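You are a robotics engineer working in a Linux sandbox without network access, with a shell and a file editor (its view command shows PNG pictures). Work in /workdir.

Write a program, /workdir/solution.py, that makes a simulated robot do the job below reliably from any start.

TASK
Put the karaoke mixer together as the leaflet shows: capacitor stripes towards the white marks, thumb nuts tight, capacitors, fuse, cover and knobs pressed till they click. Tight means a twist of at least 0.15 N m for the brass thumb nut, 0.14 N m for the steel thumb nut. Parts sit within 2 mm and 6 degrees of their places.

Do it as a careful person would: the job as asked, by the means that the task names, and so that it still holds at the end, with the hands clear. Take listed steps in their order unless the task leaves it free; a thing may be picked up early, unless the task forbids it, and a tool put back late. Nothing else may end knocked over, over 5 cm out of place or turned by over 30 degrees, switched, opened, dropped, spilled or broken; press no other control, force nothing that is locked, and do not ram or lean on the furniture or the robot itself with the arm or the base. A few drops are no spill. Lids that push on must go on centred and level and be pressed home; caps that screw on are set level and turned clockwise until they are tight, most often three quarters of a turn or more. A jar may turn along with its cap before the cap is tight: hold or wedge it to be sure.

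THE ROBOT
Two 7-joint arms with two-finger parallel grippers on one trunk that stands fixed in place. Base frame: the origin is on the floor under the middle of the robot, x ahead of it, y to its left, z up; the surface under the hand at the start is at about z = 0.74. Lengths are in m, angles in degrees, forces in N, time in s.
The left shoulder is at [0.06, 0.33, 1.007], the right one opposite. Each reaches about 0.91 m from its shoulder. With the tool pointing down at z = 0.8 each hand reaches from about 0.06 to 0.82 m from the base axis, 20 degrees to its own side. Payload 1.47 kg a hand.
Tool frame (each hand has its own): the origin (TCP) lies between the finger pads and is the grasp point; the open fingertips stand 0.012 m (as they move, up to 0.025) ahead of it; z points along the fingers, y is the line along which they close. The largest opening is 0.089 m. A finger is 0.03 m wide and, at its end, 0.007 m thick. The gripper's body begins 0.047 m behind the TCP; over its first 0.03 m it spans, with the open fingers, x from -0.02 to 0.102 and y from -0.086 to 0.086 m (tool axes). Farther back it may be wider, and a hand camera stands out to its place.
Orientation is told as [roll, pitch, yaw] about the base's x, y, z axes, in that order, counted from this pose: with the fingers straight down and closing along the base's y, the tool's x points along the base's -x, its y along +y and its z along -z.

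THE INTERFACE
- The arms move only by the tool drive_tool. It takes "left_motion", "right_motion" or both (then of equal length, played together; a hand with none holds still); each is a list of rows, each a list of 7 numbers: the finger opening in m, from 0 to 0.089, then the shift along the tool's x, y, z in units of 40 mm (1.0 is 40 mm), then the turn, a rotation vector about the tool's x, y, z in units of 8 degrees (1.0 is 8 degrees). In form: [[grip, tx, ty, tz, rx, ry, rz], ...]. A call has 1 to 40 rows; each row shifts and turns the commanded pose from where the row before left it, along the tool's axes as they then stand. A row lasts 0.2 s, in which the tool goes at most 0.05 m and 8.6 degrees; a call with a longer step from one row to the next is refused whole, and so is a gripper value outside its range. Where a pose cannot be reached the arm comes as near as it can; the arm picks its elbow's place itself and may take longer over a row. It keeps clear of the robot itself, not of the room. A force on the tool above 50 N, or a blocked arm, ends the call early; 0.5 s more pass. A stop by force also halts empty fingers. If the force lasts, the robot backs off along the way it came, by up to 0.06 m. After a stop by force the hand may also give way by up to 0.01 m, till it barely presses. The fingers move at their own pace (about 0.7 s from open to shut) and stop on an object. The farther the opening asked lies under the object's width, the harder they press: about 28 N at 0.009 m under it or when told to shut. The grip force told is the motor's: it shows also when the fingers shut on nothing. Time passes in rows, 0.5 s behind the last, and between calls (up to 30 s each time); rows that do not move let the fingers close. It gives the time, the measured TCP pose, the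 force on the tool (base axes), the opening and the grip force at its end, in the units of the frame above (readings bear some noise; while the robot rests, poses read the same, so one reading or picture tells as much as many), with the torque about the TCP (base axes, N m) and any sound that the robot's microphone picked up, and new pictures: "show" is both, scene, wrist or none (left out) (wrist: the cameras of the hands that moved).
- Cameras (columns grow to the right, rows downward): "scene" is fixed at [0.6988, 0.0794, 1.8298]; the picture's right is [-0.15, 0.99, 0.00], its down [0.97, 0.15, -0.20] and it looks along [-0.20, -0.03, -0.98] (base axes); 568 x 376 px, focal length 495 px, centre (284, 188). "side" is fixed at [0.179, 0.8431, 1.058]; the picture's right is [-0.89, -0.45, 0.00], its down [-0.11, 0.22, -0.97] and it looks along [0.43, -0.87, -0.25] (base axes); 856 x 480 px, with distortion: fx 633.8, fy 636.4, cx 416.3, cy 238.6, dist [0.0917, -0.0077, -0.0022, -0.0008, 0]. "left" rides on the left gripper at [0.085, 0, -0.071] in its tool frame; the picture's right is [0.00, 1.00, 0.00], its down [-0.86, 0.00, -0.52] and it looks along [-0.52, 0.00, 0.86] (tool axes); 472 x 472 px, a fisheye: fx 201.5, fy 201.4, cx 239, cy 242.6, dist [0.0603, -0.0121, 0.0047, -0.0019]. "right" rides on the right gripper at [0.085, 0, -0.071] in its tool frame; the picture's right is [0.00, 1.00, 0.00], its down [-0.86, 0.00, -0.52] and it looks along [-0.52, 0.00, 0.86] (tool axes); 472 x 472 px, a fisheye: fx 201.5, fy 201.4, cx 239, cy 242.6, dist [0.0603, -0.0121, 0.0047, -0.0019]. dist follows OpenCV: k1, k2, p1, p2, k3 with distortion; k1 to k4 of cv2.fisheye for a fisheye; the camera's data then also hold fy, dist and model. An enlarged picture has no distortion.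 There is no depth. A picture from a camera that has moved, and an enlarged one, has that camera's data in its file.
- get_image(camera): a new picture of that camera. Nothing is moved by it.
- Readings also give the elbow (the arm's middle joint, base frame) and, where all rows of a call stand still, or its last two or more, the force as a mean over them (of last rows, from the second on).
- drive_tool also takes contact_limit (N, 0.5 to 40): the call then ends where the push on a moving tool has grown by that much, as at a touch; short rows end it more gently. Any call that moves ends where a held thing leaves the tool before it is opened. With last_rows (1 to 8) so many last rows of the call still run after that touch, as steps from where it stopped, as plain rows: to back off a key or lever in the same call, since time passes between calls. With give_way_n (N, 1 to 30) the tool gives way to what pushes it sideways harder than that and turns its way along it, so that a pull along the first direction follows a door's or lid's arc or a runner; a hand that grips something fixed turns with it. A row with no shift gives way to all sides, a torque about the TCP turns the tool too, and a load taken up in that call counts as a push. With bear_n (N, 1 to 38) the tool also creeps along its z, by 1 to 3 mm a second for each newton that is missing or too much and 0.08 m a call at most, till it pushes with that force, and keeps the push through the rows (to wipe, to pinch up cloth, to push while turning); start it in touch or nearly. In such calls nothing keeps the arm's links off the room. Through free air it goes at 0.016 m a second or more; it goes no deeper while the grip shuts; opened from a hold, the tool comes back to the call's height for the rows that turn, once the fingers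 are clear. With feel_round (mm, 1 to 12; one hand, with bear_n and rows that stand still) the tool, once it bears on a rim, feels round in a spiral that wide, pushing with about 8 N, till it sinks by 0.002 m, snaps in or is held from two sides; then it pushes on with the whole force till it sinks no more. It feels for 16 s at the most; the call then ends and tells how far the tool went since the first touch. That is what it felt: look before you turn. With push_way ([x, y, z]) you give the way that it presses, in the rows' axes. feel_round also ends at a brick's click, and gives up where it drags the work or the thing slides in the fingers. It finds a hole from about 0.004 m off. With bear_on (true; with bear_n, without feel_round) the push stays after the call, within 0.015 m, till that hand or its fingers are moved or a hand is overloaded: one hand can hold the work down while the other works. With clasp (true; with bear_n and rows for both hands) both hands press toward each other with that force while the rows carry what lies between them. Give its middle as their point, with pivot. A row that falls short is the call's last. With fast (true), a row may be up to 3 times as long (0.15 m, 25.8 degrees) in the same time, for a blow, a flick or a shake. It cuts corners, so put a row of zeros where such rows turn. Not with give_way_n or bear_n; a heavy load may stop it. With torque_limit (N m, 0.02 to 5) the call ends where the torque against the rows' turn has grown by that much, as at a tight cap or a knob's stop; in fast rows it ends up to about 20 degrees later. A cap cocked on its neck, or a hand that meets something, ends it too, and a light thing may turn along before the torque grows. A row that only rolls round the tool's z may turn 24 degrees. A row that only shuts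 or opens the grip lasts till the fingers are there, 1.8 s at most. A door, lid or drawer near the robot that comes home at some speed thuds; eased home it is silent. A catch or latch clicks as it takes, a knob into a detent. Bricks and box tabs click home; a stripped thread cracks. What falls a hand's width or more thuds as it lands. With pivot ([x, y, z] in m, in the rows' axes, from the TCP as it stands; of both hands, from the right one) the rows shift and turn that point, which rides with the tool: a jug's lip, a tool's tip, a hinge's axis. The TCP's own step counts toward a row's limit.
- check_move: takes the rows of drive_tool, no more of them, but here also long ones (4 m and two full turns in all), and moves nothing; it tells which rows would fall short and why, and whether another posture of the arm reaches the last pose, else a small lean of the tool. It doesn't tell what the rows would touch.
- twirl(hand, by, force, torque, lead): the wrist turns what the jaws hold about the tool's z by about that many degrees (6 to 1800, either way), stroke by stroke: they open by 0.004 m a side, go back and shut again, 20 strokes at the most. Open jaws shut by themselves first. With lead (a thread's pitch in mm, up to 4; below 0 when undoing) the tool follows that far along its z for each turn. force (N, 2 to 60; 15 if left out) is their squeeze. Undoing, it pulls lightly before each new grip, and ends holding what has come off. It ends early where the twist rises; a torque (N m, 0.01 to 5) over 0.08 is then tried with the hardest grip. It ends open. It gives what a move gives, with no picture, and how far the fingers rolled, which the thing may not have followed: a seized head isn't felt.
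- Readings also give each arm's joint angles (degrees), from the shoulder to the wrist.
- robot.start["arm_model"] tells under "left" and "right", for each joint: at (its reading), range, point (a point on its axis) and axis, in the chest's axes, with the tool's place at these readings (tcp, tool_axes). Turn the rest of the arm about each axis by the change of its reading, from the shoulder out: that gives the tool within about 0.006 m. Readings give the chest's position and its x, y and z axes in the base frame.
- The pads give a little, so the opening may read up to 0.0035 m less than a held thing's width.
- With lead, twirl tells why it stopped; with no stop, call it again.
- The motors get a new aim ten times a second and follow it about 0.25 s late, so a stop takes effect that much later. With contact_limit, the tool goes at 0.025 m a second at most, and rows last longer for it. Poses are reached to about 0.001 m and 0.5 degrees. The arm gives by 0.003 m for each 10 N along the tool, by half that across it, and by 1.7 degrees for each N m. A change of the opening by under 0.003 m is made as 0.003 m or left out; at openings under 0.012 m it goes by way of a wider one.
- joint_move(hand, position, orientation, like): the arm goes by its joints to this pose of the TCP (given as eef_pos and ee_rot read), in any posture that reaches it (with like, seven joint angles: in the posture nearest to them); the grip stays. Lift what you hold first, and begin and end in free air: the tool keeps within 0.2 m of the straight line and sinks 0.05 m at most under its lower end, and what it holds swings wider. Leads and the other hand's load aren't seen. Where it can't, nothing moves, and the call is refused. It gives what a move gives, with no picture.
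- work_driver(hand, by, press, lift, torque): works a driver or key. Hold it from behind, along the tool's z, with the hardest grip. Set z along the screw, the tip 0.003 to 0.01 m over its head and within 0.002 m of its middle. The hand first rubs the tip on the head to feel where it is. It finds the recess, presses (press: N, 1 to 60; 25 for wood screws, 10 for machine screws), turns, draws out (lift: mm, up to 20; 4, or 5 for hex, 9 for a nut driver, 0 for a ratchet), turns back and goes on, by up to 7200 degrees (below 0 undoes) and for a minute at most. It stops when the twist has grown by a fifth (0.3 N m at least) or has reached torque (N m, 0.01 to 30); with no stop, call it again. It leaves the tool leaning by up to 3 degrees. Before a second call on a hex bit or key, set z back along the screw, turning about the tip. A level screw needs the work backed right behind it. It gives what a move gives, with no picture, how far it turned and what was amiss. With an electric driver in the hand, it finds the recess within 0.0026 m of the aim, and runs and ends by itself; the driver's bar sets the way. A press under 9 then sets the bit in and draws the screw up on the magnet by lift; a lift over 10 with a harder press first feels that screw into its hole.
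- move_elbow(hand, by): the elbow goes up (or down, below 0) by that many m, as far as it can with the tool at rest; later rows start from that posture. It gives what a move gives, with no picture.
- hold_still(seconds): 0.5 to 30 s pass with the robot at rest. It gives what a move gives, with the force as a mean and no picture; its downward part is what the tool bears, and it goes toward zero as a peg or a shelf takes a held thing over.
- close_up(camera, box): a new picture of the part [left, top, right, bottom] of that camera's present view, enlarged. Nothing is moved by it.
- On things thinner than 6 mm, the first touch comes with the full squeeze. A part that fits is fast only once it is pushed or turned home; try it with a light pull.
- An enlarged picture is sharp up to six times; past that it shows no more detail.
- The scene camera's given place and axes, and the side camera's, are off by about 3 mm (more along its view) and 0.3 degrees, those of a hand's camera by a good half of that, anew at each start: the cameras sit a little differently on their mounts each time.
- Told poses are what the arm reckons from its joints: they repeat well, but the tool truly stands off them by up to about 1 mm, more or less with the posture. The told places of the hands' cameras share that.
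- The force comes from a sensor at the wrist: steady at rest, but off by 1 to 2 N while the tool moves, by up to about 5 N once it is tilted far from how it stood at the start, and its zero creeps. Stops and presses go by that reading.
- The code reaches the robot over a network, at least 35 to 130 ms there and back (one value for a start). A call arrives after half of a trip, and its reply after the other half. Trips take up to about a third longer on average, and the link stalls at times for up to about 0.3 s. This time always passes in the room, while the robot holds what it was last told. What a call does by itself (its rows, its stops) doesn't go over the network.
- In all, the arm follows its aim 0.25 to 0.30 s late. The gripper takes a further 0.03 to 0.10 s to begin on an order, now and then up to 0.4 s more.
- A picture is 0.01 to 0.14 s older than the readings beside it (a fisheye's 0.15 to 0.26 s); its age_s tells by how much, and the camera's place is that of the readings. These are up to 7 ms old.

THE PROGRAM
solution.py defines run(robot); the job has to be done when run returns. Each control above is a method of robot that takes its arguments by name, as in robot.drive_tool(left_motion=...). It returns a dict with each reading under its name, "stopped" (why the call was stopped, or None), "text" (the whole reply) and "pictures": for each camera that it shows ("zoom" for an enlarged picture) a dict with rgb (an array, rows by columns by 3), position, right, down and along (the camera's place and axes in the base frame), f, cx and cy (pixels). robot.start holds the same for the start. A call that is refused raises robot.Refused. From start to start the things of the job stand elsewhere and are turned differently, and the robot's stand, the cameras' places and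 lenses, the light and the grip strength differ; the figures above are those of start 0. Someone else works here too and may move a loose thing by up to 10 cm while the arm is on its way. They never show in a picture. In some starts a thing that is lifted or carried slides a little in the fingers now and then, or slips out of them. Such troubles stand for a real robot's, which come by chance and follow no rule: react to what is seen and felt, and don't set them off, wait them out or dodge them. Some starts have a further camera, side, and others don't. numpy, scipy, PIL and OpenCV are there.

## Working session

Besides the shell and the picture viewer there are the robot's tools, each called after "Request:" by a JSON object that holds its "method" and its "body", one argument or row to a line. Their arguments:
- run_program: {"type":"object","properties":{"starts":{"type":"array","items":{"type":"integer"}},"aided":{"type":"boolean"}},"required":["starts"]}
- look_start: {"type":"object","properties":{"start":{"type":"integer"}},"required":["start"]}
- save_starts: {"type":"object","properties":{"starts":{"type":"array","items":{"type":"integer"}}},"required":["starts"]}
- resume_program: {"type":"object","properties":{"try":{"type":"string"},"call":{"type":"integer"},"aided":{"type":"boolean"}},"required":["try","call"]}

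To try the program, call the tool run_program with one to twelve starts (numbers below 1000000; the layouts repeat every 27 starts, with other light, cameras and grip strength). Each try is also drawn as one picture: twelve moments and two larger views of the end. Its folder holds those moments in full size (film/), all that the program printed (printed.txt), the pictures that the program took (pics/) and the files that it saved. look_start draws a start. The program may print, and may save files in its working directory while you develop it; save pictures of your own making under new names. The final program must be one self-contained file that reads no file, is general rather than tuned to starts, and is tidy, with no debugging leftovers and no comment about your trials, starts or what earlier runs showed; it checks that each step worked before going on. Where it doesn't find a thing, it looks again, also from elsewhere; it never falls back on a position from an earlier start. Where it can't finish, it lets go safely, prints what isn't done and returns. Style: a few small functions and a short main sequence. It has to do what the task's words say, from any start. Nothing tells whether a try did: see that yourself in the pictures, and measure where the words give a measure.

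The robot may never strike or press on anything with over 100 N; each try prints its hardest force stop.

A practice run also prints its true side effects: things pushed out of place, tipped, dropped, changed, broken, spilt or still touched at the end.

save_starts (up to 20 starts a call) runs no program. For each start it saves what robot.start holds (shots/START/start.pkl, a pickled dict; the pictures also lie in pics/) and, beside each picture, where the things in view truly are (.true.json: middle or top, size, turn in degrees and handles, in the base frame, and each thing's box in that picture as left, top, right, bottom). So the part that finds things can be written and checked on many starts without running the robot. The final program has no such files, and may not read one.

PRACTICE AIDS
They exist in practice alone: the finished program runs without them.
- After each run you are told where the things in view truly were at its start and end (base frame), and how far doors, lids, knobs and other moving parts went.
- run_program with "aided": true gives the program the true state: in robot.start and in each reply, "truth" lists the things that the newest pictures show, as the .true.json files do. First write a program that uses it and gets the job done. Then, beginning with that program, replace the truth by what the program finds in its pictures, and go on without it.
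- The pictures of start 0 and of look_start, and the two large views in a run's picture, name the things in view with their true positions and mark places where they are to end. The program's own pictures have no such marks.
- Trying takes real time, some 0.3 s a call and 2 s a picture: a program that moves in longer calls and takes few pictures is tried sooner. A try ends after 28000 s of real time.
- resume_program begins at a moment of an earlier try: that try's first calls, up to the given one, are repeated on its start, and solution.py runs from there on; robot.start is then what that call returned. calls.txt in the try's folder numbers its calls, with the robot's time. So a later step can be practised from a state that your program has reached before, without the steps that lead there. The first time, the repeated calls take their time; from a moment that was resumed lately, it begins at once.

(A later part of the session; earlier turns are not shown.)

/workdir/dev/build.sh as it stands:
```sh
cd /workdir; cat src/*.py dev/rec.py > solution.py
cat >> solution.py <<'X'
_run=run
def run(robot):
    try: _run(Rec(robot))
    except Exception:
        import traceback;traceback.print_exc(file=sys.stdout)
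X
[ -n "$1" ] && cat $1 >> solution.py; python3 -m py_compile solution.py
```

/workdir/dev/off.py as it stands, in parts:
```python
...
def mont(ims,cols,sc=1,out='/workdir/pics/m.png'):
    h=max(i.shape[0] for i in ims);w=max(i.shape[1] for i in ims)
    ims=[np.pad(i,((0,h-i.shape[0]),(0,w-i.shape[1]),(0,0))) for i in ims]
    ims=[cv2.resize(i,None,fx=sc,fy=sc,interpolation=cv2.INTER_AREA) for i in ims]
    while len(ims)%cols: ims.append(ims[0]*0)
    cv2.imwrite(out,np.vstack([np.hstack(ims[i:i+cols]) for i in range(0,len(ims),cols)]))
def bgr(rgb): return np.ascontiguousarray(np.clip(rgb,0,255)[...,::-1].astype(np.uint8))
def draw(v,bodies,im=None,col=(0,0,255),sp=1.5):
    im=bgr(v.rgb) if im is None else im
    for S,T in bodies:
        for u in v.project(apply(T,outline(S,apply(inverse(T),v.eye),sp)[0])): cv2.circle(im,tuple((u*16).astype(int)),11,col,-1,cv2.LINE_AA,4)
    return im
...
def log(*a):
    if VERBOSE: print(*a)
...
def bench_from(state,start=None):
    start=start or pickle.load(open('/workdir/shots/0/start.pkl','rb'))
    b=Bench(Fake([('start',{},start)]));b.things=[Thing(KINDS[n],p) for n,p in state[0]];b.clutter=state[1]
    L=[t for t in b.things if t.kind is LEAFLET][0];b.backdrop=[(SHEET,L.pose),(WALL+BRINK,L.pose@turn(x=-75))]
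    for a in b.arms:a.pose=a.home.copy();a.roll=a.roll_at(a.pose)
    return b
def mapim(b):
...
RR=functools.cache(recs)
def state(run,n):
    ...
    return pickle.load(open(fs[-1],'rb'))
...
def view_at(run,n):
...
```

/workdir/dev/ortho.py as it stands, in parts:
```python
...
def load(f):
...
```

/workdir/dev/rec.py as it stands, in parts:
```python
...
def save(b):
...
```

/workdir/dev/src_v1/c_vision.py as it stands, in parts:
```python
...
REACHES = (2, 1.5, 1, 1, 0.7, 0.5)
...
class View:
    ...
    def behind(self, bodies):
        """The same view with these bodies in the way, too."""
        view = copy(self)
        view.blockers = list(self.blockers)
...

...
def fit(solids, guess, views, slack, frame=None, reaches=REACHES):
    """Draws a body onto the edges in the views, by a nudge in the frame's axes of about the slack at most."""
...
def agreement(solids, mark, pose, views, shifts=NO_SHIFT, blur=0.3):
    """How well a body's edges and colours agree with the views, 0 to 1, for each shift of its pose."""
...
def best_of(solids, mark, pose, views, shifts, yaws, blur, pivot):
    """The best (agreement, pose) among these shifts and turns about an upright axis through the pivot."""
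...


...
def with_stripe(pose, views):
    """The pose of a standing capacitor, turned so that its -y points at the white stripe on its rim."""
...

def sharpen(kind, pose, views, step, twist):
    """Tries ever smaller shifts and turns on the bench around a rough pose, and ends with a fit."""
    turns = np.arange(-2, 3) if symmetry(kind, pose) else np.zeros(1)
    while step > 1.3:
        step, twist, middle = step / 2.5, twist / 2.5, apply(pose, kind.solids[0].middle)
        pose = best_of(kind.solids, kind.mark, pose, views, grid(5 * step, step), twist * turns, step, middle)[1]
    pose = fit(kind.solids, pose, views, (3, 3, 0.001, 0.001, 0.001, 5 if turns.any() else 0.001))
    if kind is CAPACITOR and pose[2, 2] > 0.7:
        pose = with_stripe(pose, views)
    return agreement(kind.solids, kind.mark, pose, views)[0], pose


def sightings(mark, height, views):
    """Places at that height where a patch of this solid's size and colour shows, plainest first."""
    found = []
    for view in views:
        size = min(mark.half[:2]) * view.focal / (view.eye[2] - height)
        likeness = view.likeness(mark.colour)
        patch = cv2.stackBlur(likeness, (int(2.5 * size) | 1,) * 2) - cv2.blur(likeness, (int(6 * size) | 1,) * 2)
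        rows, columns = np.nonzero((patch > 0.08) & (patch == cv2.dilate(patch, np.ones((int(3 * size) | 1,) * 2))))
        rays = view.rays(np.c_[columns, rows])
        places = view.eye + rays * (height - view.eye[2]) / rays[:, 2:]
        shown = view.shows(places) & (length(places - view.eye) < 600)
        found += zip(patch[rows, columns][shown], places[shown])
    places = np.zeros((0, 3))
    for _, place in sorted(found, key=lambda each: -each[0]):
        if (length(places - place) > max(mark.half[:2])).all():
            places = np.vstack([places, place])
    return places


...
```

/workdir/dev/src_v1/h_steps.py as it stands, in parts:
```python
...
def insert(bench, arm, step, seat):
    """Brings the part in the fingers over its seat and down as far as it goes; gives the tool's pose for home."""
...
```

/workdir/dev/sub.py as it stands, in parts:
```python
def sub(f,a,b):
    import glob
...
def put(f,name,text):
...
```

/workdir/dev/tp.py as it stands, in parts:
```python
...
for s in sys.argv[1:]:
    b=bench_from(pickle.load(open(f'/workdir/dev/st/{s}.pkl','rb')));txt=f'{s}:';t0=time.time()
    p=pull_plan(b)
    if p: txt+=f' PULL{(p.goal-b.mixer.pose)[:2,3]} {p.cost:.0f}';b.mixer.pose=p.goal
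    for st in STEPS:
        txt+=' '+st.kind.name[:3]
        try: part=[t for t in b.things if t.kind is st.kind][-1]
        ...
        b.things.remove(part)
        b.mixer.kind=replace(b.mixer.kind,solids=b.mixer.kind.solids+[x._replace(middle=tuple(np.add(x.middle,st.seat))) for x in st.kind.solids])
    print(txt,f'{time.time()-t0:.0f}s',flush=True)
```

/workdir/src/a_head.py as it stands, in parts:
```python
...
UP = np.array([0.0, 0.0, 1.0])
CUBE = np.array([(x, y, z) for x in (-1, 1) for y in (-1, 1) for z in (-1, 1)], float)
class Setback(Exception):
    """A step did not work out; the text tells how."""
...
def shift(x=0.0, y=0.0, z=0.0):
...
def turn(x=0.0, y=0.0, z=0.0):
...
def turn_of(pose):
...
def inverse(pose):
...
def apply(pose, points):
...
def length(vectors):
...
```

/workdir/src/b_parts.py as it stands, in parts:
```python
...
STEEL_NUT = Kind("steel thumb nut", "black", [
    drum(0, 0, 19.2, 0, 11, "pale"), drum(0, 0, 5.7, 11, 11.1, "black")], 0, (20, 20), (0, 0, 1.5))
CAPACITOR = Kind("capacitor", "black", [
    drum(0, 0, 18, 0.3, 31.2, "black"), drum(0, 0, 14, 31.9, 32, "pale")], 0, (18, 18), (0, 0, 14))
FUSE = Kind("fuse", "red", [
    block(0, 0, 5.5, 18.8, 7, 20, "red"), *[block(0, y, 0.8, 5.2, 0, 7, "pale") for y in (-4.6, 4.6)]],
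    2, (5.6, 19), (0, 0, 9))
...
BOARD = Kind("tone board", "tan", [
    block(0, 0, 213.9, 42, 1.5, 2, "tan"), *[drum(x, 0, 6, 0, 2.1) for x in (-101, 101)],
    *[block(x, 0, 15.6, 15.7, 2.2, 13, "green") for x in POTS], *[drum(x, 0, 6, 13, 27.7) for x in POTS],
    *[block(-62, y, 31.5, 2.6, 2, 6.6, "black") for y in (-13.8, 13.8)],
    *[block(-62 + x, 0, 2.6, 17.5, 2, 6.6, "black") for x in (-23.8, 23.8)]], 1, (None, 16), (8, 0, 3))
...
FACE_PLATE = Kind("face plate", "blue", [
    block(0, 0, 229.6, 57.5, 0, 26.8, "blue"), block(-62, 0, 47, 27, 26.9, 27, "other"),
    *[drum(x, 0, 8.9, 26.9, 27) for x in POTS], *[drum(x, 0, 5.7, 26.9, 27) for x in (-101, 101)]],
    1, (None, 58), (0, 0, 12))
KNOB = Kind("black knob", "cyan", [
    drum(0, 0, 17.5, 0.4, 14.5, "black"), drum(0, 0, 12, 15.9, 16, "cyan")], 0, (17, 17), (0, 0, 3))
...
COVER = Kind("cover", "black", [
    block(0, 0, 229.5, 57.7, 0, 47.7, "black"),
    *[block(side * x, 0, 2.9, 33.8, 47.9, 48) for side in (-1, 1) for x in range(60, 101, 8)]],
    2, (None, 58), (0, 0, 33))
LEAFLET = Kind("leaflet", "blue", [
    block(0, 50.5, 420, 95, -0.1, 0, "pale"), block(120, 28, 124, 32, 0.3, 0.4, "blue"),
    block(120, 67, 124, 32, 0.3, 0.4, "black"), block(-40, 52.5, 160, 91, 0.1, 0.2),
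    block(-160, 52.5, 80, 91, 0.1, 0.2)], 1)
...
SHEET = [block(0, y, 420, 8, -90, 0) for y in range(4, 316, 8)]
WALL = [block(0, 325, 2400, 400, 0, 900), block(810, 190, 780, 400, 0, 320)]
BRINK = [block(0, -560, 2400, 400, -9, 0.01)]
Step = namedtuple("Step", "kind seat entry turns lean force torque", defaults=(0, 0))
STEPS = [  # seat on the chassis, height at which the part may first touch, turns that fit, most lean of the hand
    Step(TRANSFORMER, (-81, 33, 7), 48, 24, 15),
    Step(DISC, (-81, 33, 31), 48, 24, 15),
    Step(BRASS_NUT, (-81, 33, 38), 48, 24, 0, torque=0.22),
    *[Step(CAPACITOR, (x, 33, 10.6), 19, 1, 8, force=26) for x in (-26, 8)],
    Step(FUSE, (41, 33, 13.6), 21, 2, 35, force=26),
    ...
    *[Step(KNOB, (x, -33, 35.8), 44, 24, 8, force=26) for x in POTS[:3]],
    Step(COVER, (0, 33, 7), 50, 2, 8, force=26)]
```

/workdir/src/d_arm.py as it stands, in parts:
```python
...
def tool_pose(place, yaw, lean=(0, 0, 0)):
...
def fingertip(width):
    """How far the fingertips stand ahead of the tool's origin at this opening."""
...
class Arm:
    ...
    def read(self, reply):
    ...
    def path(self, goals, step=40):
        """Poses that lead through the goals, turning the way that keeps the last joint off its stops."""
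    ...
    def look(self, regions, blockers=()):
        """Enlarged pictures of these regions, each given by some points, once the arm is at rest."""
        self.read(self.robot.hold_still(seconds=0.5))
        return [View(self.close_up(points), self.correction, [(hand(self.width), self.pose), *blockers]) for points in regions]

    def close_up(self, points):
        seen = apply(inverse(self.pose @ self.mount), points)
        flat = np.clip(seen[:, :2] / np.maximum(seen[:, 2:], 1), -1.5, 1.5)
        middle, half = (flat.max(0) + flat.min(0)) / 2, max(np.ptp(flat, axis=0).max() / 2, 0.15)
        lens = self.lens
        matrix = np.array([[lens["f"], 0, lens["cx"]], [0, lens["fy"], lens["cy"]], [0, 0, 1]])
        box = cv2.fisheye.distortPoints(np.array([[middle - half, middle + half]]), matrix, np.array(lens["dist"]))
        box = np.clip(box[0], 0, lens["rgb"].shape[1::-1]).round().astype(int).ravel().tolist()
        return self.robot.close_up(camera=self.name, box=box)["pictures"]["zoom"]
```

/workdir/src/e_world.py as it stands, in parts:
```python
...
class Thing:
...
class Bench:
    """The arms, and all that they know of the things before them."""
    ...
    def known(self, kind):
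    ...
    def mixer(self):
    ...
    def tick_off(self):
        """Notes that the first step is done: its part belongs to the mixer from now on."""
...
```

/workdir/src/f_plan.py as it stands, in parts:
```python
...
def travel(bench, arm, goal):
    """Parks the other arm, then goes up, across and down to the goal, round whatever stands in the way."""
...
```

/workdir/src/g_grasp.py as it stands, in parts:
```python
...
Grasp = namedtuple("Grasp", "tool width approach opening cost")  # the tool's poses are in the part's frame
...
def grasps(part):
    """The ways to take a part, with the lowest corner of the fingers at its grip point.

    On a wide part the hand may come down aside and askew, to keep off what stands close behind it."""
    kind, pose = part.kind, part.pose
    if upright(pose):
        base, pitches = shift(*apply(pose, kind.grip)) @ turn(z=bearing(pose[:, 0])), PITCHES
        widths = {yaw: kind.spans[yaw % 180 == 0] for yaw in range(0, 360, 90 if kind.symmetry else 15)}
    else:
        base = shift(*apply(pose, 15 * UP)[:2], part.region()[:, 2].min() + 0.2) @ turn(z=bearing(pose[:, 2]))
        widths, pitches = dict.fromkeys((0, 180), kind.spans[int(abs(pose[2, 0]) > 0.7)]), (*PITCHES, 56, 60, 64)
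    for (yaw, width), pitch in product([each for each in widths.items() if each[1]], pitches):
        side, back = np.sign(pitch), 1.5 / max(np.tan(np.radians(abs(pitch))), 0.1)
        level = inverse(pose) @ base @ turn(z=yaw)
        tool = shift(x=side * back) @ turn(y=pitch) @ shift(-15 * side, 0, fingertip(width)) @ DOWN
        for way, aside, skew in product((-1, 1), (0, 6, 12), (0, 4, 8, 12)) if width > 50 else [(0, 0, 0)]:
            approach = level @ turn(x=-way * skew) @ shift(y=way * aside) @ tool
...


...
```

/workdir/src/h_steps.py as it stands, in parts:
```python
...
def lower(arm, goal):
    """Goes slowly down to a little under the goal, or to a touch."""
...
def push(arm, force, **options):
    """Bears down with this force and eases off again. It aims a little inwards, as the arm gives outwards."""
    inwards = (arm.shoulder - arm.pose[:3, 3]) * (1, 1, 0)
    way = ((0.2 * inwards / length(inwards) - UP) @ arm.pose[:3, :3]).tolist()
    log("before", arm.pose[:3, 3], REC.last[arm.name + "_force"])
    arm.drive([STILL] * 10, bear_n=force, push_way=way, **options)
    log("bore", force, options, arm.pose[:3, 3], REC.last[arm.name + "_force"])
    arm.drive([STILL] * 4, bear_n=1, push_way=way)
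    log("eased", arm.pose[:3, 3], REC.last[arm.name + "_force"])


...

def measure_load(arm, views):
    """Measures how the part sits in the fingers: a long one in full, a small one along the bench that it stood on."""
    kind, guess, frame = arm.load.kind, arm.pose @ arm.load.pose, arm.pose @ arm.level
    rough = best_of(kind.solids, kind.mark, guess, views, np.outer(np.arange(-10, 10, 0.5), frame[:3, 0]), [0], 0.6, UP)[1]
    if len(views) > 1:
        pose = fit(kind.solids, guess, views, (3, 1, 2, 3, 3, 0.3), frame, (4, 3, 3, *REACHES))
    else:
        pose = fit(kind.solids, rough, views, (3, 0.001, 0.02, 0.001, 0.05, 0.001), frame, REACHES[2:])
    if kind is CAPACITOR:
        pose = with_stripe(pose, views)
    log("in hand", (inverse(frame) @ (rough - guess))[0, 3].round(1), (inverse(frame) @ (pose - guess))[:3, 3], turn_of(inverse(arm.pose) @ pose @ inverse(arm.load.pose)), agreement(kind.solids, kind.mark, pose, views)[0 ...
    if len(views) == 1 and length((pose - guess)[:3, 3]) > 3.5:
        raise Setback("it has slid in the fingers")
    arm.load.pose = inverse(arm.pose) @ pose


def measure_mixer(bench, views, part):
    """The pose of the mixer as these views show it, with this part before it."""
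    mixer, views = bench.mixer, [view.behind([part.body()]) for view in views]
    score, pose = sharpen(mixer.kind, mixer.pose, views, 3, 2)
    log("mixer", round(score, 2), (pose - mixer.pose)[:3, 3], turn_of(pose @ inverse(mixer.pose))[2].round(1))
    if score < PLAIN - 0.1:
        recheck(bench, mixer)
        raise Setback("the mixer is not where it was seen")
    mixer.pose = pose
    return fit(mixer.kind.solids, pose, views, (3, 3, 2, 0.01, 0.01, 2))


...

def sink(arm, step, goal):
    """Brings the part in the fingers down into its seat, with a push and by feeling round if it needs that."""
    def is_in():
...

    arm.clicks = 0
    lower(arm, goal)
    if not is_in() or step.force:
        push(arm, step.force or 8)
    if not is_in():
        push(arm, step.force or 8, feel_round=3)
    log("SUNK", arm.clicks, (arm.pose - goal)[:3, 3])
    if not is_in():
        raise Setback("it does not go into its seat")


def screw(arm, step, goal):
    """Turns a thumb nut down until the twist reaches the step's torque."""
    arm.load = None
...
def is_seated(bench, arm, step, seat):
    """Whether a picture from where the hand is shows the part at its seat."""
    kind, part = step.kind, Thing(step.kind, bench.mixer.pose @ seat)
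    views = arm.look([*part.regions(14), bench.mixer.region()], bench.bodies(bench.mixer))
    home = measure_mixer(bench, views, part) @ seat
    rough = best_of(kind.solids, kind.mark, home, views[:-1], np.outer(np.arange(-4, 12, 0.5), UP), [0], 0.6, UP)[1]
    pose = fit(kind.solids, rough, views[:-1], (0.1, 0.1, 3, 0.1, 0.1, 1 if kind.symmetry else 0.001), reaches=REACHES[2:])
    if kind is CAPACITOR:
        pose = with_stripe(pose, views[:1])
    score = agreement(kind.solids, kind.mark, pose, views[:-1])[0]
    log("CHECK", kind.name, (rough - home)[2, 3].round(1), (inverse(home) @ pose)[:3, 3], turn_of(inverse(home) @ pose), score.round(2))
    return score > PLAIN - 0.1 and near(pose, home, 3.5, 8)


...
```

```bash
cd /workdir && python3 - <<'X'
exec(open('dev/off.py').read())
import re
ims=[]
for s in range(131,139):
    run=f'018_start{s}';L=open(f'runs/{run}/log.txt').read().split('\n')
    n=int([l for l in L if 'CHECK cover' in l][-1][1:].split()[0]);m=int([l for l in L if 'inspect cover' in l][-1][1:].split()[0])
    vs=[view_at(run,k) for k in (n-2,n-1,n)];st=state(run,n);P=dict(st[0])['chassis'];C=dict(st[0])['cover']
    c=P@shift(0,33,9);sl=(3,3,5,.01,.01,2)
    for _ in range(2):c=fit(COVER.solids,c,vs[:2],sl)
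    p=P@shift(0,-33,7)
    for _ in range(2):p=fit(FACE_PLATE.solids,p,[v.behind([(COVER.solids,c)]) for v in vs],sl)
    ws=[view_at(run,k) for k in (m-1,m)];d=sharpen(COVER,C,ws,3,5)[1]
    for _ in range(2):d=fit(COVER.solids,d,ws,sl)
    print(s,(inverse(P)@c)[:3,3],(inverse(P)@p)[:3,3],d[2,3].round(1)-740)
    if s==136: ims+=[draw(v,[(COVER.solids,c),(FACE_PLATE.solids,p)],bgr(255*(v.rgb/255)**.5),sp=4) for v in vs]+[draw(v,[(COVER.solids,d)],bgr(255*(v.rgb/255)**.5),sp=4) for v in ws]
mont(ims,3,.9)
X
```

```text
131 [-0.35 32.94  8.95] [  0.08 -33.06   6.19] 0.2999999999999545
132 [ 0.03 32.89  8.96] [  0.51 -32.83   6.77] 0.5
133 [-0.49 33.36  9.73] [ -1.01 -33.36   6.88] 1.2000000000000455
134 [ 0.11 33.15  9.01] [ -0.25 -33.47   6.46] 0.10000000000002274
135 [ 0.29 33.02  8.99] [  0.73 -33.03   6.28] 0.2999999999999545
136 [-0.61 31.85  9.71] [ -0.5  -34.06   7.01] 0.8999999999999773
137 [ 0.44 33.9   9.28] [  0.1  -33.04   6.86] 0.0
138 [ 0.23 33.48  9.22] [  0.32 -33.4    7.21] 0.2999999999999545
```

View /workdir/pics/m.png

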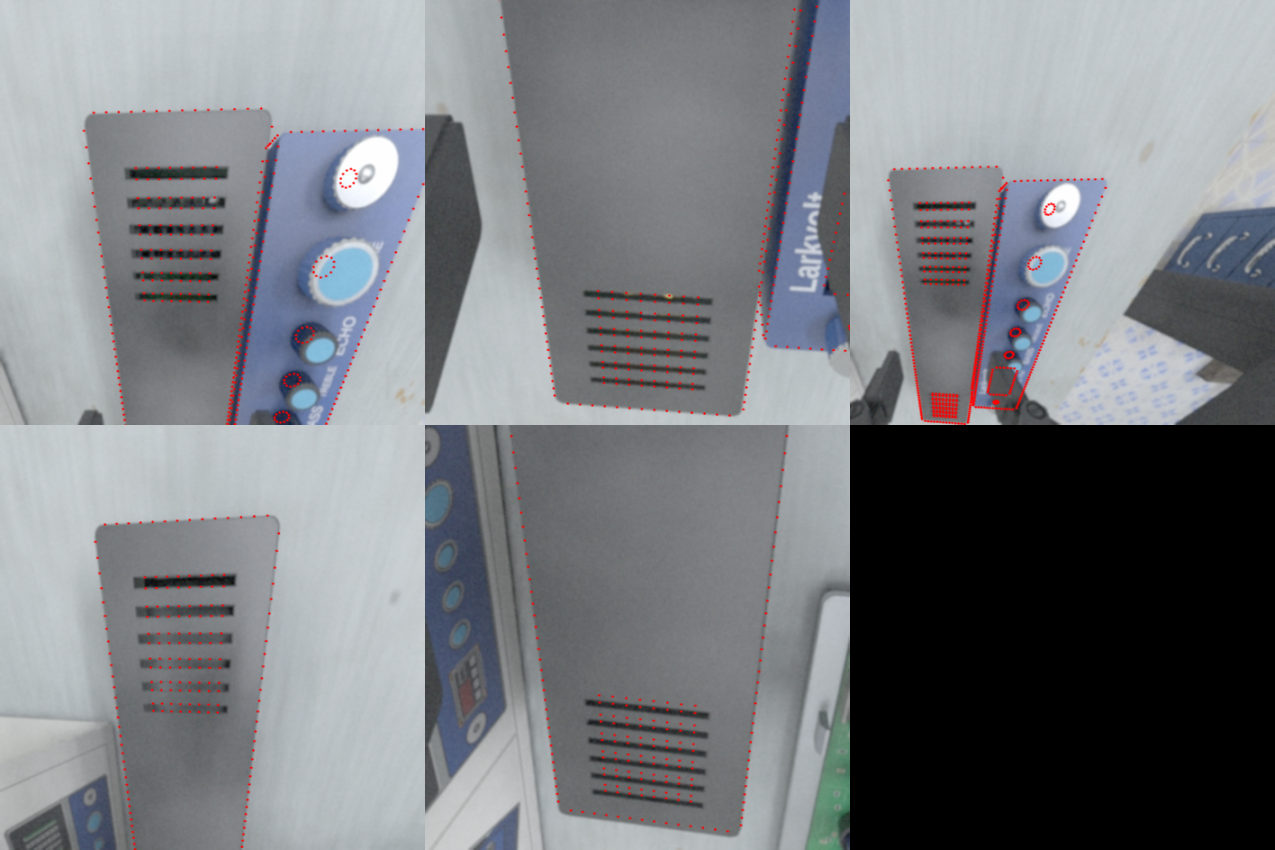

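```bash
cd /workdir && python3 - <<'X'
import sys;sys.path.insert(0,'dev')
from sub import *
put('d','close_up','''    def close_up(self, points):
        seen, lens = apply(inverse(self.pose @ self.mount), points), self.lens
        flat = np.clip(seen[:, :2] / np.maximum(seen[:, 2:], 1), -1.3, 1.3)
        square = (flat.max(0) + flat.min(0)) / 2 + CUBE[::2, :2] * np.clip(np.ptp(flat, axis=0).max() / 2, 0.15, 0.85)
        matrix = np.array([[lens["f"], 0, lens["cx"]], [0, lens["fy"], lens["cy"]], [0, 0, 1]])
        box = np.sort(cv2.fisheye.distortPoints(square[None], matrix, np.array(lens["dist"]))[0], 0)[1:3]
        box = np.clip(box, 0, lens["rgb"].shape[1::-1]).round().astype(int).ravel().tolist()
        return self.robot.close_up(camera=self.name, box=box)["pictures"]["zoom"]
''')
X
cat > dev/resume.py <<'X'
import glob
def resumed(robot,run,n,done=0):
    "a Bench as it was at the step start at or before call n of that run; done: further steps finished since"
    d=f'/workdir/runs/{run}';first=pickle.load(open(d+'/rec.pkl','rb'))[2]
    robot.start={**first,**{k:v for k,v in robot.start.items() if k!='pictures'}}
    REC.f.seek(0);REC.f.truncate();pickle.dump(('start',{},robot.start),REC.f)
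    st=pickle.load(open([f for f in sorted(glob.glob(d+'/state*.pkl')) if int(f[-8:-4])<=n][-1],'rb'))
    K={k.name:k for k in list(globals().values()) if isinstance(k,Kind)}
    b=Bench(robot);b.things=[Thing(K[n],p) for n,p in st[0]];b.clutter=st[1]
    L=b.known(LEAFLET)[0];b.backdrop=[(SHEET,L.pose),(WALL+BRINK,L.pose@turn(x=-75))]
    for a,c in zip(b.arms,st[2]):a.correction=c;a.read(robot.hold_still(seconds=0.5));a.opening=round(a.width)
    while len(b.todo)>st[3]:b.tick_off()
    for _ in range(done):b.things.remove(b.known(b.todo[0].kind)[-1]);b.tick_off()
    save(b);return b
X
cat > /tmp/y.py <<'X'
def _run(robot):
    b=resumed(robot,'018_start132',451,1);arm=b.arms[1];M=b.mixer.pose
    def side():
        travel(b,arm,tool_pose(apply(M,(120,33,95)),-90,(28,0,0)))
        arm.look([apply(M,(115,20,12))+CUBE*25,apply(M,(115,0,25))+CUBE*60])
    side()
    arm.opening=0
    for x,y,z in((0,33,55),(-50,33,55),(50,33,55),(0,-14,34),(0,-100,0)):
        top=apply(M,(x,y,z));travel(b,arm,tool_pose(top+38*UP,-90));lower(arm,tool_pose(top+23*UP,-90))
        for f in (3,36,3) if z>50 else (3,): push(arm,f);log('H',x,y,f,arm.pose[2,3]-24.8-740)
    side()
X
cat dev/resume.py /tmp/y.py > /tmp/z.py; sh dev/build.sh /tmp/z.py; tail -3 runs/018_start132/calls.txt
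```

```text
449 1074.3 s close_up
450 1078.0 s drive_tool
451 1079.1 s drive_tool
```

Request:
{"method": "resume_program", "body": {
  "try": "018_start132",
  "call": 451,
  "aided": true
}}

```text
start 132: the program ran to its end; ended at 1153 s after 44 calls; force stops 0; side effects: none; picture: runs/019_start132/film.png
truly, at the start (base frame, m): mixer chassis middle [0.567, 0.001, 0.764], turned -90.0 degrees; ring transformer middle [0.697, -0.061, 0.752], turned -66.0 degrees; clamp disc middle [0.596, 0.168, 0.743], turned 53.0 degrees; black heat sink middle [0.677, -0.157, 0.758], turned -157.0 degrees; brown tone board middle [0.481, 0.268, 0.754], turned -89.0 degrees; radio module middle [0.744, -0.327, 0.748], turned 75.0 degrees; blue face plate middle [0.699, 0.147, 0.753], turned -92.0 degrees; brass thumb nut middle [0.672, 0.406, 0.745], turned -135.0 degrees; blue capacitor middle [0.626, -0.318, 0.756], turned -169.0 degrees; blue capacitor middle [0.572, -0.315, 0.756], turned -18.0 degrees; red fuse middle [0.505, -0.366, 0.743], turned -127.0 degrees; steel thumb nut middle [0.55, 0.335, 0.745], turned -18.0 degrees; steel thumb nut middle [0.798, 0.298, 0.745], turned -80.0 degrees; black knob middle [0.501, -0.172, 0.748], turned -38.0 degrees; black knob middle [0.561, -0.177, 0.748], turned 13.0 degrees; black knob middle [0.476, -0.25, 0.748], turned -65.0 degrees
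truly, at the end (base frame, m): mixer chassis middle [0.566, 0.001, 0.764], turned -90.0 degrees; ring transformer middle [0.6, 0.082, 0.759], turned -80.0 degrees; clamp disc middle [0.6, 0.082, 0.774], turned 156.0 degrees; black heat sink middle [0.598, -0.081, 0.769], turned -90.0 degrees; brown tone board middle [0.533, 0.001, 0.771], turned -90.0 degrees; radio module middle [0.533, 0.063, 0.766], turned -90.0 degrees; blue face plate middle [0.534, 0.001, 0.76], turned -90.0 degrees; brass thumb nut middle [0.6, 0.082, 0.783], turned -165.0 degrees; blue capacitor middle [0.6, 0.027, 0.767], turned -91.0 degrees; blue capacitor middle [0.599, -0.007, 0.767], turned -90.0 degrees; red fuse middle [0.598, -0.04, 0.764], turned 89.0 degrees; steel thumb nut middle [0.533, -0.1, 0.779], turned -101.0 degrees; steel thumb nut middle [0.534, 0.102, 0.779], turned -98.0 degrees; black knob middle [0.533, -0.007, 0.783], turned -23.0 degrees; black knob middle [0.532, -0.035, 0.783], turned 16.0 degrees; black knob middle [0.533, 0.021, 0.783], turned 8.0 degrees
```

```bash
cd /workdir; grep "\] H\|heard\|Err" runs/019_start132/log.txt | cut -c1-40 | tr '\n' ';'; python3 - <<'X'
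exec(open('dev/off.py').read())
R=RR('019_start132');mont([bgr(255*(r['pictures']['zoom']['rgb']/255)**.5) for n,k,r in R if n=='close_up'],4,.8)
X
```

```text
[10 1093] H 0 33 3 57.0;[12 1097] H 0 33 36 56.89999999999998;[14 1101] H 0 33 3 56.89999999999998;[18 1109] H -50 33 3 57.0;[20 1113] H -50 33 36 56.89999999999998;[22 1117] H -50 33 3 57.0;[26 1124] H 50 33 3 56.89999999999998;[28 1128] H 50 33 36 56.89999999999998;[30 1132] H 50 33 3 56.89999999999998;[34 1139] H 0 -14 3 41.89999999999998;[39 1148] H 0 -100 3 -0.2000000000000454;
```

View /workdir/pics/m.png

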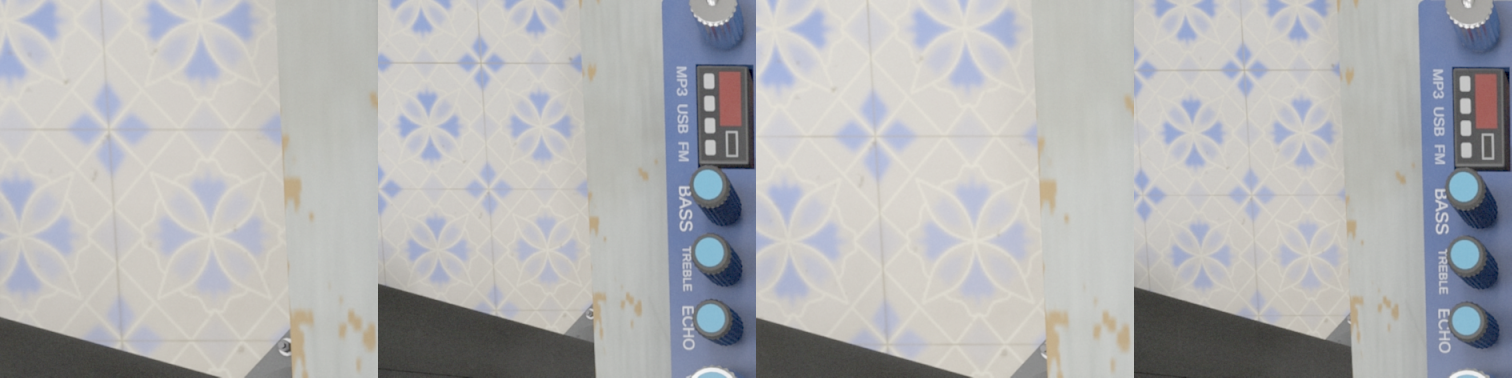

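```bash
cd /workdir && cat > /tmp/y.py <<'X'
def _run(robot):
    b=resumed(robot,'018_start132',451,1);arm=b.arms[1];M=b.mixer.pose;arm.opening=89
    for y in (10,45):
        travel(b,arm,tool_pose(apply(M,(150,y,50)),90,(25,0,0)))
        arm.look([apply(M,(115,y,10))+CUBE*15,apply(M,(115,10,25))+CUBE*(10,60,30)])
X
cat dev/resume.py /tmp/y.py > /tmp/z.py; sh dev/build.sh /tmp/z.py
```

```text
(no output)
```

Request:
{"method": "resume_program", "body": {
  "try": "018_start132",
  "call": 451
}}

```text
start 132: the program ran to its end; ended at 1094 s after 11 calls; force stops 0; side effects: none; picture: runs/020_start132/film.png
truly, at the start (base frame, m): mixer chassis middle [0.567, 0.001, 0.764], turned -90.0 degrees; ring transformer middle [0.697, -0.061, 0.752], turned -66.0 degrees; clamp disc middle [0.596, 0.168, 0.743], turned 53.0 degrees; black heat sink middle [0.677, -0.157, 0.758], turned -157.0 degrees; brown tone board middle [0.481, 0.268, 0.754], turned -89.0 degrees; radio module middle [0.744, -0.327, 0.748], turned 75.0 degrees; blue face plate middle [0.699, 0.147, 0.753], turned -92.0 degrees; brass thumb nut middle [0.672, 0.406, 0.745], turned -135.0 degrees; blue capacitor middle [0.626, -0.318, 0.756], turned -169.0 degrees; blue capacitor middle [0.572, -0.315, 0.756], turned -18.0 degrees; red fuse middle [0.505, -0.366, 0.743], turned -127.0 degrees; steel thumb nut middle [0.55, 0.335, 0.745], turned -18.0 degrees; steel thumb nut middle [0.798, 0.298, 0.745], turned -80.0 degrees; black knob middle [0.501, -0.172, 0.748], turned -38.0 degrees; black knob middle [0.561, -0.177, 0.748], turned 13.0 degrees; black knob middle [0.476, -0.25, 0.748], turned -65.0 degrees
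truly, at the end (base frame, m): mixer chassis middle [0.566, 0.001, 0.764], turned -90.0 degrees; black heat sink middle [0.598, -0.081, 0.769], turned -90.0 degrees; radio module middle [0.533, 0.063, 0.766], turned -90.0 degrees; blue face plate middle [0.534, 0.001, 0.76], turned -90.0 degrees; brass thumb nut middle [0.6, 0.082, 0.783], turned -165.0 degrees; steel thumb nut middle [0.533, -0.1, 0.779], turned -101.0 degrees; steel thumb nut middle [0.534, 0.102, 0.779], turned -98.0 degrees; black knob middle [0.532, -0.007, 0.783], turned -23.0 degrees; black knob middle [0.532, -0.035, 0.783], turned 16.0 degrees; black knob middle [0.533, 0.021, 0.783], turned 8.0 degrees; large volume knob middle [0.532, -0.068, 0.783], turned 77.0 degrees; black vented cover middle [0.599, 0.001, 0.772], turned 90.0 degrees; fuse stand middle [0.51, -0.305, 0.746], turned -90.0 degrees; mixer leaflet middle [0.833, -0.016, 0.887], turned -90.0 degrees; black bass tube middle [0.595, -0.49, 0.762], turned -90.0 degrees; foam block middle [0.511, -0.486, 0.758], turned -94.0 degrees
```

```bash
cd /workdir; python3 - <<'X'
exec(open('dev/off.py').read())
run='020_start132';R=RR(run);P=dict(state(run,99)[0])['chassis']
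vs=[view_at(run,i) for i,(n,k,r) in enumerate(R) if n=='close_up']
mont([draw(v,[(COVER.solids[:1],P@shift(0,33,9)),(FACE_PLATE.solids[:1],P@shift(0,-33,7))] if i>1 else [],bgr(255*(v.rgb/255)**.5),sp=4) for i,v in enumerate(vs)],4,.8)
X
```

```text
(no output)
```

View /workdir/pics/m.png

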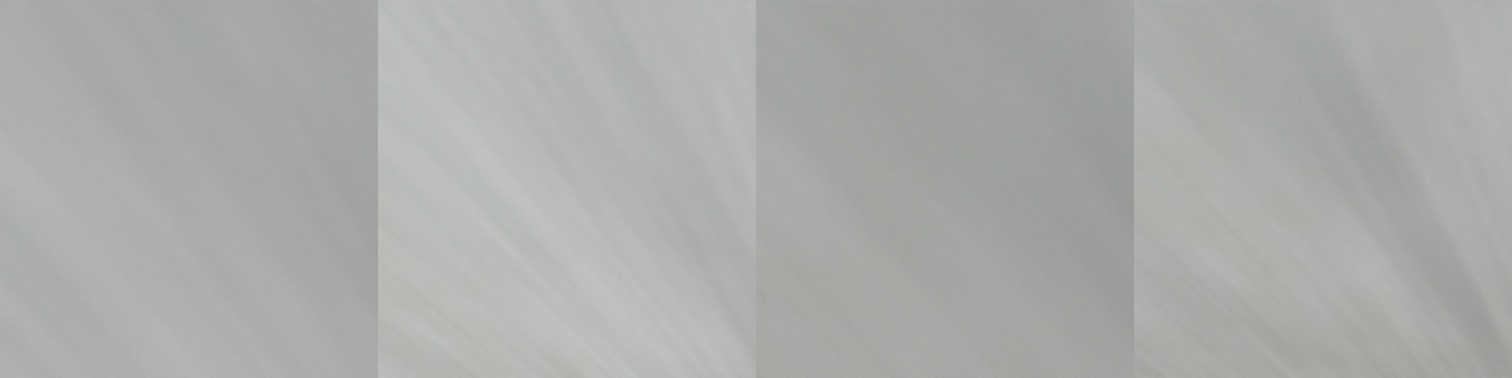

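```bash
cd /workdir && python3 - <<'X'
import sys;sys.path.insert(0,'dev')
from sub import *
s=open('dev/resume.py').read();s=s.replace("robot.start={**first,**{k:v for k,v in robot.start.items() if k!='pictures'}}","robot.start=first");open('dev/resume.py','w').write(s)
sub('b','Step(COVER, (0, 33, 7), 50, 2, 8, force=26)','Step(COVER, (0, 33, 9), 52, 2, 8, force=26)')
sub('h','''    """Bears down with this force and eases off again. It aims a little inwards, as the arm gives outwards."""
    inwards = (arm.shoulder - arm.pose[:3, 3]) * (1, 1, 0)
    way = ((0.2 * inwards / length(inwards) - UP) @ arm.pose[:3, :3]).tolist()
''','''    """Bears down with this force and eases off again. A hard push aims a little inwards, as the arm gives outwards."""
    inwards = (arm.shoulder - arm.pose[:3, 3]) * (1, 1, 0)
    way = (((0.2 if force > 10 else 0) * inwards / length(inwards) - UP) @ arm.pose[:3, :3]).tolist()
''')
put('h','sink','''def sink(arm, step, goal):
    """Brings the part in the fingers down into its seat, with a push and by feeling round if it needs that."""
    def is_in():
        return arm.clicks or (arm.pose - goal)[2, 3] < (8.5 if step.torque else 1.8)

    arm.clicks = 0
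    lower(arm, goal)
    for options in ({}, {}, {"feel_round": 3}):
        if not is_in():
            push(arm, step.force or 8, **options)
        if not is_in():
            lower(arm, shift(z=(goal - arm.pose)[2, 3]) @ arm.pose)
    log("SUNK", arm.clicks, (arm.pose - goal)[:3, 3])
    if not is_in():
        raise Setback("it does not go into its seat")
    if step.force and not arm.clicks:
        push(arm, step.force)
''')
sub('h','sharpen(mixer.kind, mixer.pose, views, 3, 2)','sharpen(mixer.kind, mixer.pose, views, 5, 5)')
sub('h','''    pose = fit(kind.solids, rough, views[:-1], (0.1, 0.1, 3, 0.1, 0.1, 1 if kind.symmetry else 0.001), reaches=REACHES[2:])
    if kind is CAPACITOR:
        pose = with_stripe(pose, views[:1])
    score = agreement(kind.solids, kind.mark, pose, views[:-1])[0]
    log("CHECK", kind.name, (rough - home)[2, 3].round(1),''','''    score, pose = slide(kind, home, views[:-1], home, (0.1, 0.1, 3, 0.1, 0.1, 1 if kind.symmetry else 0.001))
    log("CHECK", kind.name, 0,''')
sub('h','''    rough = best_of(kind.solids, kind.mark, home, views[:-1], np.outer(np.arange(-4, 12, 0.5), UP), [0], 0.6, UP)[1]
''','')
put('h','measure_load','''def measure_load(arm, views):
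    """Measures how the part sits in the fingers: a long one in full, a small one along the bench that it stood on."""
    kind, guess, frame = arm.load.kind, arm.pose @ arm.load.pose, arm.pose @ arm.level
    if len(views) > 1:
        pose = fit(kind.solids, guess, views, (3, 1, 2, 3, 3, 0.3), frame, (4, 3, 3, *REACHES))
    else:
        pose = slide(kind, guess, views, frame, (3, 0.001, 0.02, 0.001, 0.05, 0.001))[1]
    log("in hand", 0, (inverse(frame) @ (pose - guess))[:3, 3], turn_of(inverse(arm.pose) @ pose @ inverse(arm.load.pose)), agreement(kind.solids, kind.mark, pose, views)[0].round(2), round(arm.width, 1))
    if len(views) == 1 and length((pose - guess)[:3, 3]) > 3.5:
        raise Setback("it has slid in the fingers")
    arm.load.pose = inverse(arm.pose) @ pose
''')
sub('c','''def sightings(''','''def slide(kind, guess, views, frame, slack):
    """The best (agreement, pose) for a thing that may be well off along the frame's axis with the most slack."""
    shifts = np.outer(np.arange(-10, 10, 0.5), frame[:3, np.argmax(slack)])
    rough = best_of(kind.solids, kind.mark, guess, views, shifts, [0], 0.6, UP)[1]
    poses = [fit(kind.solids, start, views, slack, frame, REACHES[2:]) for start in (guess, rough)]
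    return max((rated(kind, pose, views) for pose in poses), key=lambda each: each[0])


def sightings(''')
sub('c','''    pose = fit(kind.solids, pose, views, (3, 3, 0.001, 0.001, 0.001, 5 if turns.any() else 0.001))
    if kind is CAPACITOR and pose[2, 2] > 0.7:
        pose = with_stripe(pose, views)
    return agreement(kind.solids, kind.mark, pose, views)[0], pose
''','''    return rated(kind, fit(kind.solids, pose, views, (3, 3, 0.001, 0.001, 0.001, 5 if turns.any() else 0.001)), views)
''')
sub('c','''def sharpen(''','''def rated(kind, pose, views):
    """A fitted pose with its agreement before it."""
    pose = with_stripe(pose, views) if kind is CAPACITOR and pose[2, 2] > 0.7 else pose
    return agreement(kind.solids, kind.mark, pose, views)[0], pose


def sharpen(''')
sub('g','''            approach = level @ turn(x=-way * skew) @ shift(y=way * aside) @ tool
            yield Grasp(level @ turn(x=-0.7 * way * skew) @ tool, width, approach, min(round(width) + 9 + 2 * aside, 89), 0.2 * aside + 0.6 * skew)
''','''            opening = min(round(width) + 9 + 2 * aside, 89)
            rise = fingertip(width) - fingertip(opening) + opening / 2 * np.radians(skew)
            low = level @ shift(z=min(0, 10 - rise))
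            if rise < 16:
                yield Grasp(low @ turn(x=-0.7 * way * skew) @ tool, width, low @ shift(y=way * aside) @ turn(x=-way * skew) @ tool,
                            opening, 0.2 * aside + 0.6 * skew)
''')
s=open('dev/tp.py').read()
s=s.replace("for st in STEPS:","for st in STEPS:\n        b.todo=[st]").replace("        b.mixer.kind=replace(b.mixer.kind,solids=b.mixer.kind.solids+[x._replace(middle=tuple(np.add(x.middle,st.seat))) for x in st.kind.solids])\n","        b.tick_off()\n")
open('dev/tp.py','w').write(s)
X
for s in 131 132 133 134 135; do cp $(ls runs/018_start$s/state*.pkl | head -1) dev/st/$((s%27)).pkl; done
for s in 121 122 123 124 125 126 128 130; do cp $(ls runs/017_start$s/state*.pkl | head -1) dev/st/$((s%27)).pkl; done; ls dev/st | tr '\n' ' '
(python3 dev/tp.py 0 1 2 3 4 5 6 7 8 9 10 11 > /tmp/a.txt &  python3 dev/tp.py 12 13 14 15 16 17 18 20 22 23 24 25 26 > /tmp/b.txt; wait); cat /tmp/a.txt /tmp/b.txt
```

```text
0.pkl 1.pkl 10.pkl 11.pkl 12.pkl 13.pkl 14.pkl 15.pkl 16.pkl 17.pkl 18.pkl 2.pkl 20.pkl 22.pkl 23.pkl 24.pkl 25.pkl 26.pkl 3.pkl 4.pkl 5.pkl 6.pkl 7.pkl 8.pkl 9.pkl 0: traL1 claL4 braL4 capR2 capR1 fusL26 heaR2 tonL1 radL2 facL16 steL3 steL3 silR1 blaR2 blaR3 blaR3 covR9 3s
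1: traL3 claL5 braL34>L6 capR8 capR10 fusR45>R17 heaR2 tonL5 radR2 facL22 steL2 steL28>R5 silR1 blaR2 blaR3 blaR3 covR10 10s
2: traL2 claL4 braL4 capR3 capR2 fusR16 heaR15 tonL2 radR14 facL20 steL40>L2 steL28>R5 silR9 blaR2 blaR3 blaR3 covR10 6s
3: traL1 claL16 braL1 capR2 capR2 fusR40>R11 heaR9 tonL2 radR2 facL7 steL1 steL34>R2 silR1 blaR2 blaR6 blaR7 covR4 5s
4: traL36>L4 claL5 braL5 capR1 capR2 fusR16 heaR1 tonL5 radR9 facL15 steR2 ste? silR2 blaR2 blaR3 blaR3 covR6 5s
5: traL2 claL3 braL1 capR8 capR9 fusR41 heaR1 tonL2 radR18 facL4 steR5 steL5 silR1 blaL2 blaR3 blaR3 covR4 3s
6: traL1 claL34>L4 braL2 capR10 capR5 fusR51>R17 heaR1 tonL2 radR3 facL13 steL3 steL28>R2 silR1 blaR3 blaR3 blaR3 covR3 6s
7: traL1 claL5 braL9 capR2 cap? fusR18 heaR2 tonR9 radR2 facL1 steR2 steR6 silR2 blaR2 blaR4 blaR3 covR8 3s
8: traL1 claL10 braL1 capR6 cap? fusL27 heaR2 tonL2 radR3 facL6 steL2 steR3 silR5 blaR2 blaR3 blaR12 covR11 3s
9: PULL[-21.  35.] 4 traL2 claL33>L4 braL2 capR10 capR12 fusR38>R13 heaR7 tonL2 radR5 facL46>L4 steL18 steL33>R2 silR6 blaL96 blaR3 blaR12 covR19 14s
10: traL1 claL3 braL28>L1 capR3 capR2 fusL36 heaR2 tonR2 radR12 facL7 steL3 steL38>R5 silR9 blaR2 blaR3 blaR3 covR4 5s
11: traL1 claL15 braL1 capR3 capR7 fusR10 heaR4 tonL2 radR16 facL12 steR2 steL32>L2 silR2 blaR2 blaR3 blaR19 covR2 4s
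12: traR4 claL6 braL27>R4 capR2 capR2 fusR46>R15 heaR12 tonNONE radR2 facL21 steL2 steL24>R1 silR1 blaR2 blaR3 blaR4 covR10 6s
13: traL4 claL3 braL1 capNONE capR2 fusR12 heaR2 tonL2 radL2 facL12 steR19 ste? silR7 blaR2 blaR3 blaR3 covR9 4s
14: traR4 claL10 braL34>R4 capR2 capR2 fusR41>R10 heaR9 tonL5 radR2 facL20 steNONE steL3 silR2 blaR31>R3 blaR13 blaR3 covR8 7s
15: traL1 cla? braL1 capR2 capL2 fusR26 heaR2 tonL2 radR1 facL4 steL2 steL41>L3 silR1 blaR2 blaR3 blaR3 covR5 4s
16: traL1 claL4 braL1 capR1 capR4 fusR42>R10 heaR8 tonL2 radR15 facL17 steL3 steL25>R2 silR2 blaR2 blaR11 blaR3 covR9 4s
17: traL1 claR3 braL1 capR2 capR2 fusNONE heaR1 tonL2 radR2 facL15 steL3 steL3 silR1 blaR3 blaR6 blaR3 covR11 3s
18: traL1 claL3 braL1 capR3 capR9 fusR59>R16 heaR9 tonL2 radR1 facL20 steR13 steL6 silR2 blaR2 blaR3 blaR3 covR4 3s
20: traL1 claL7 braL1 capR2 capR5 fusR38>R10 heaR33>L1 tonL2 radR7 facL7 steR2 steL3 silR6 blaR2 blaR3 blaL2 covR2 4s
22: traL34>L2 claL4 braL4 capL40>L5 capR44>L9 fusR28 heaR36>R4 tonL2 radR34>R10 facL27 steL8 steL14 silR2 blaR9 blaR10 blaL4 covNONE 20s
23: traR2 claL6 braL29>R1 capR1 capR2 fusR39>R13 heaR8 tonR2 radR33>L2 facL14 steL3 steL25>R2 silR2 blaR2 blaR3 blaR3 covR8 5s
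24: traR3 claL3 braL1 capR2 capR2 fusR21 heaR1 tonL2 radR18 facL4 steL30>L2 steL3 silR1 blaR2 blaR3 blaR3 covR1 4s
25: traL9 claL3 braL1 capR1 capR5 fusR21 heaR7 tonL2 radR15 facL12 steL2 steL3 silR2 blaR2 blaR3 blaR3 covR5 3s
26: traL35>L1 claL3 braL1 capL3 capR14 fusR24 heaR3 tonL2 radR16 facL17 steL2 steL5 silR1 blaL2 blaR3 blaR3 covR13 4s
```

```bash
cd /workdir && python3 - <<'X'
exec(open('dev/off.py').read())
ims=[]
for s,k in ((12,BOARD),(13,CAPACITOR),(14,STEEL_NUT),(17,FUSE),(22,COVER),(9,KNOB)):
    b=bench_from(pickle.load(open(f'dev/st/{s}.pkl','rb')));im=mapim(b)
    for t in b.known(k):
        x,y=t.pose[:2,3];cv2.circle(im,(int(699-y),int(999-x)),25,(255,255,255),2);print(s,k.name,t.pose[:3,3],b.known(LEAFLET)[0].pose[:2,3])
    cv2.putText(im,str(s),(20,680),0,2,(255,255,255),3);ims.append(im)
mont(ims,2,.5)
X
```

```text
12 tone board [790.26 309.21 740.  ] [822.58 -86.95]
13 capacitor [ 579.08 -148.1   740.  ] [709.5   -8.43]
13 capacitor [ 688.57 -427.44  740.  ] [709.5   -8.43]
14 steel thumb nut [682.03 306.75 740.  ] [816.43 -72.6 ]
14 steel thumb nut [904.22 196.01 740.  ] [816.43 -72.6 ]
17 fuse [ 725.58 -373.73  742.75] [ 705.82 -105.17]
22 cover [ 812.39 -127.39  740.  ] [863.89   2.85]
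9 black knob [558.58  87.17 740.  ] [859.82 -15.53]
9 black knob [ 690.11 -232.96  740.  ] [859.82 -15.53]
9 black knob [596.25 -21.49 740.  ] [859.82 -15.53]
```

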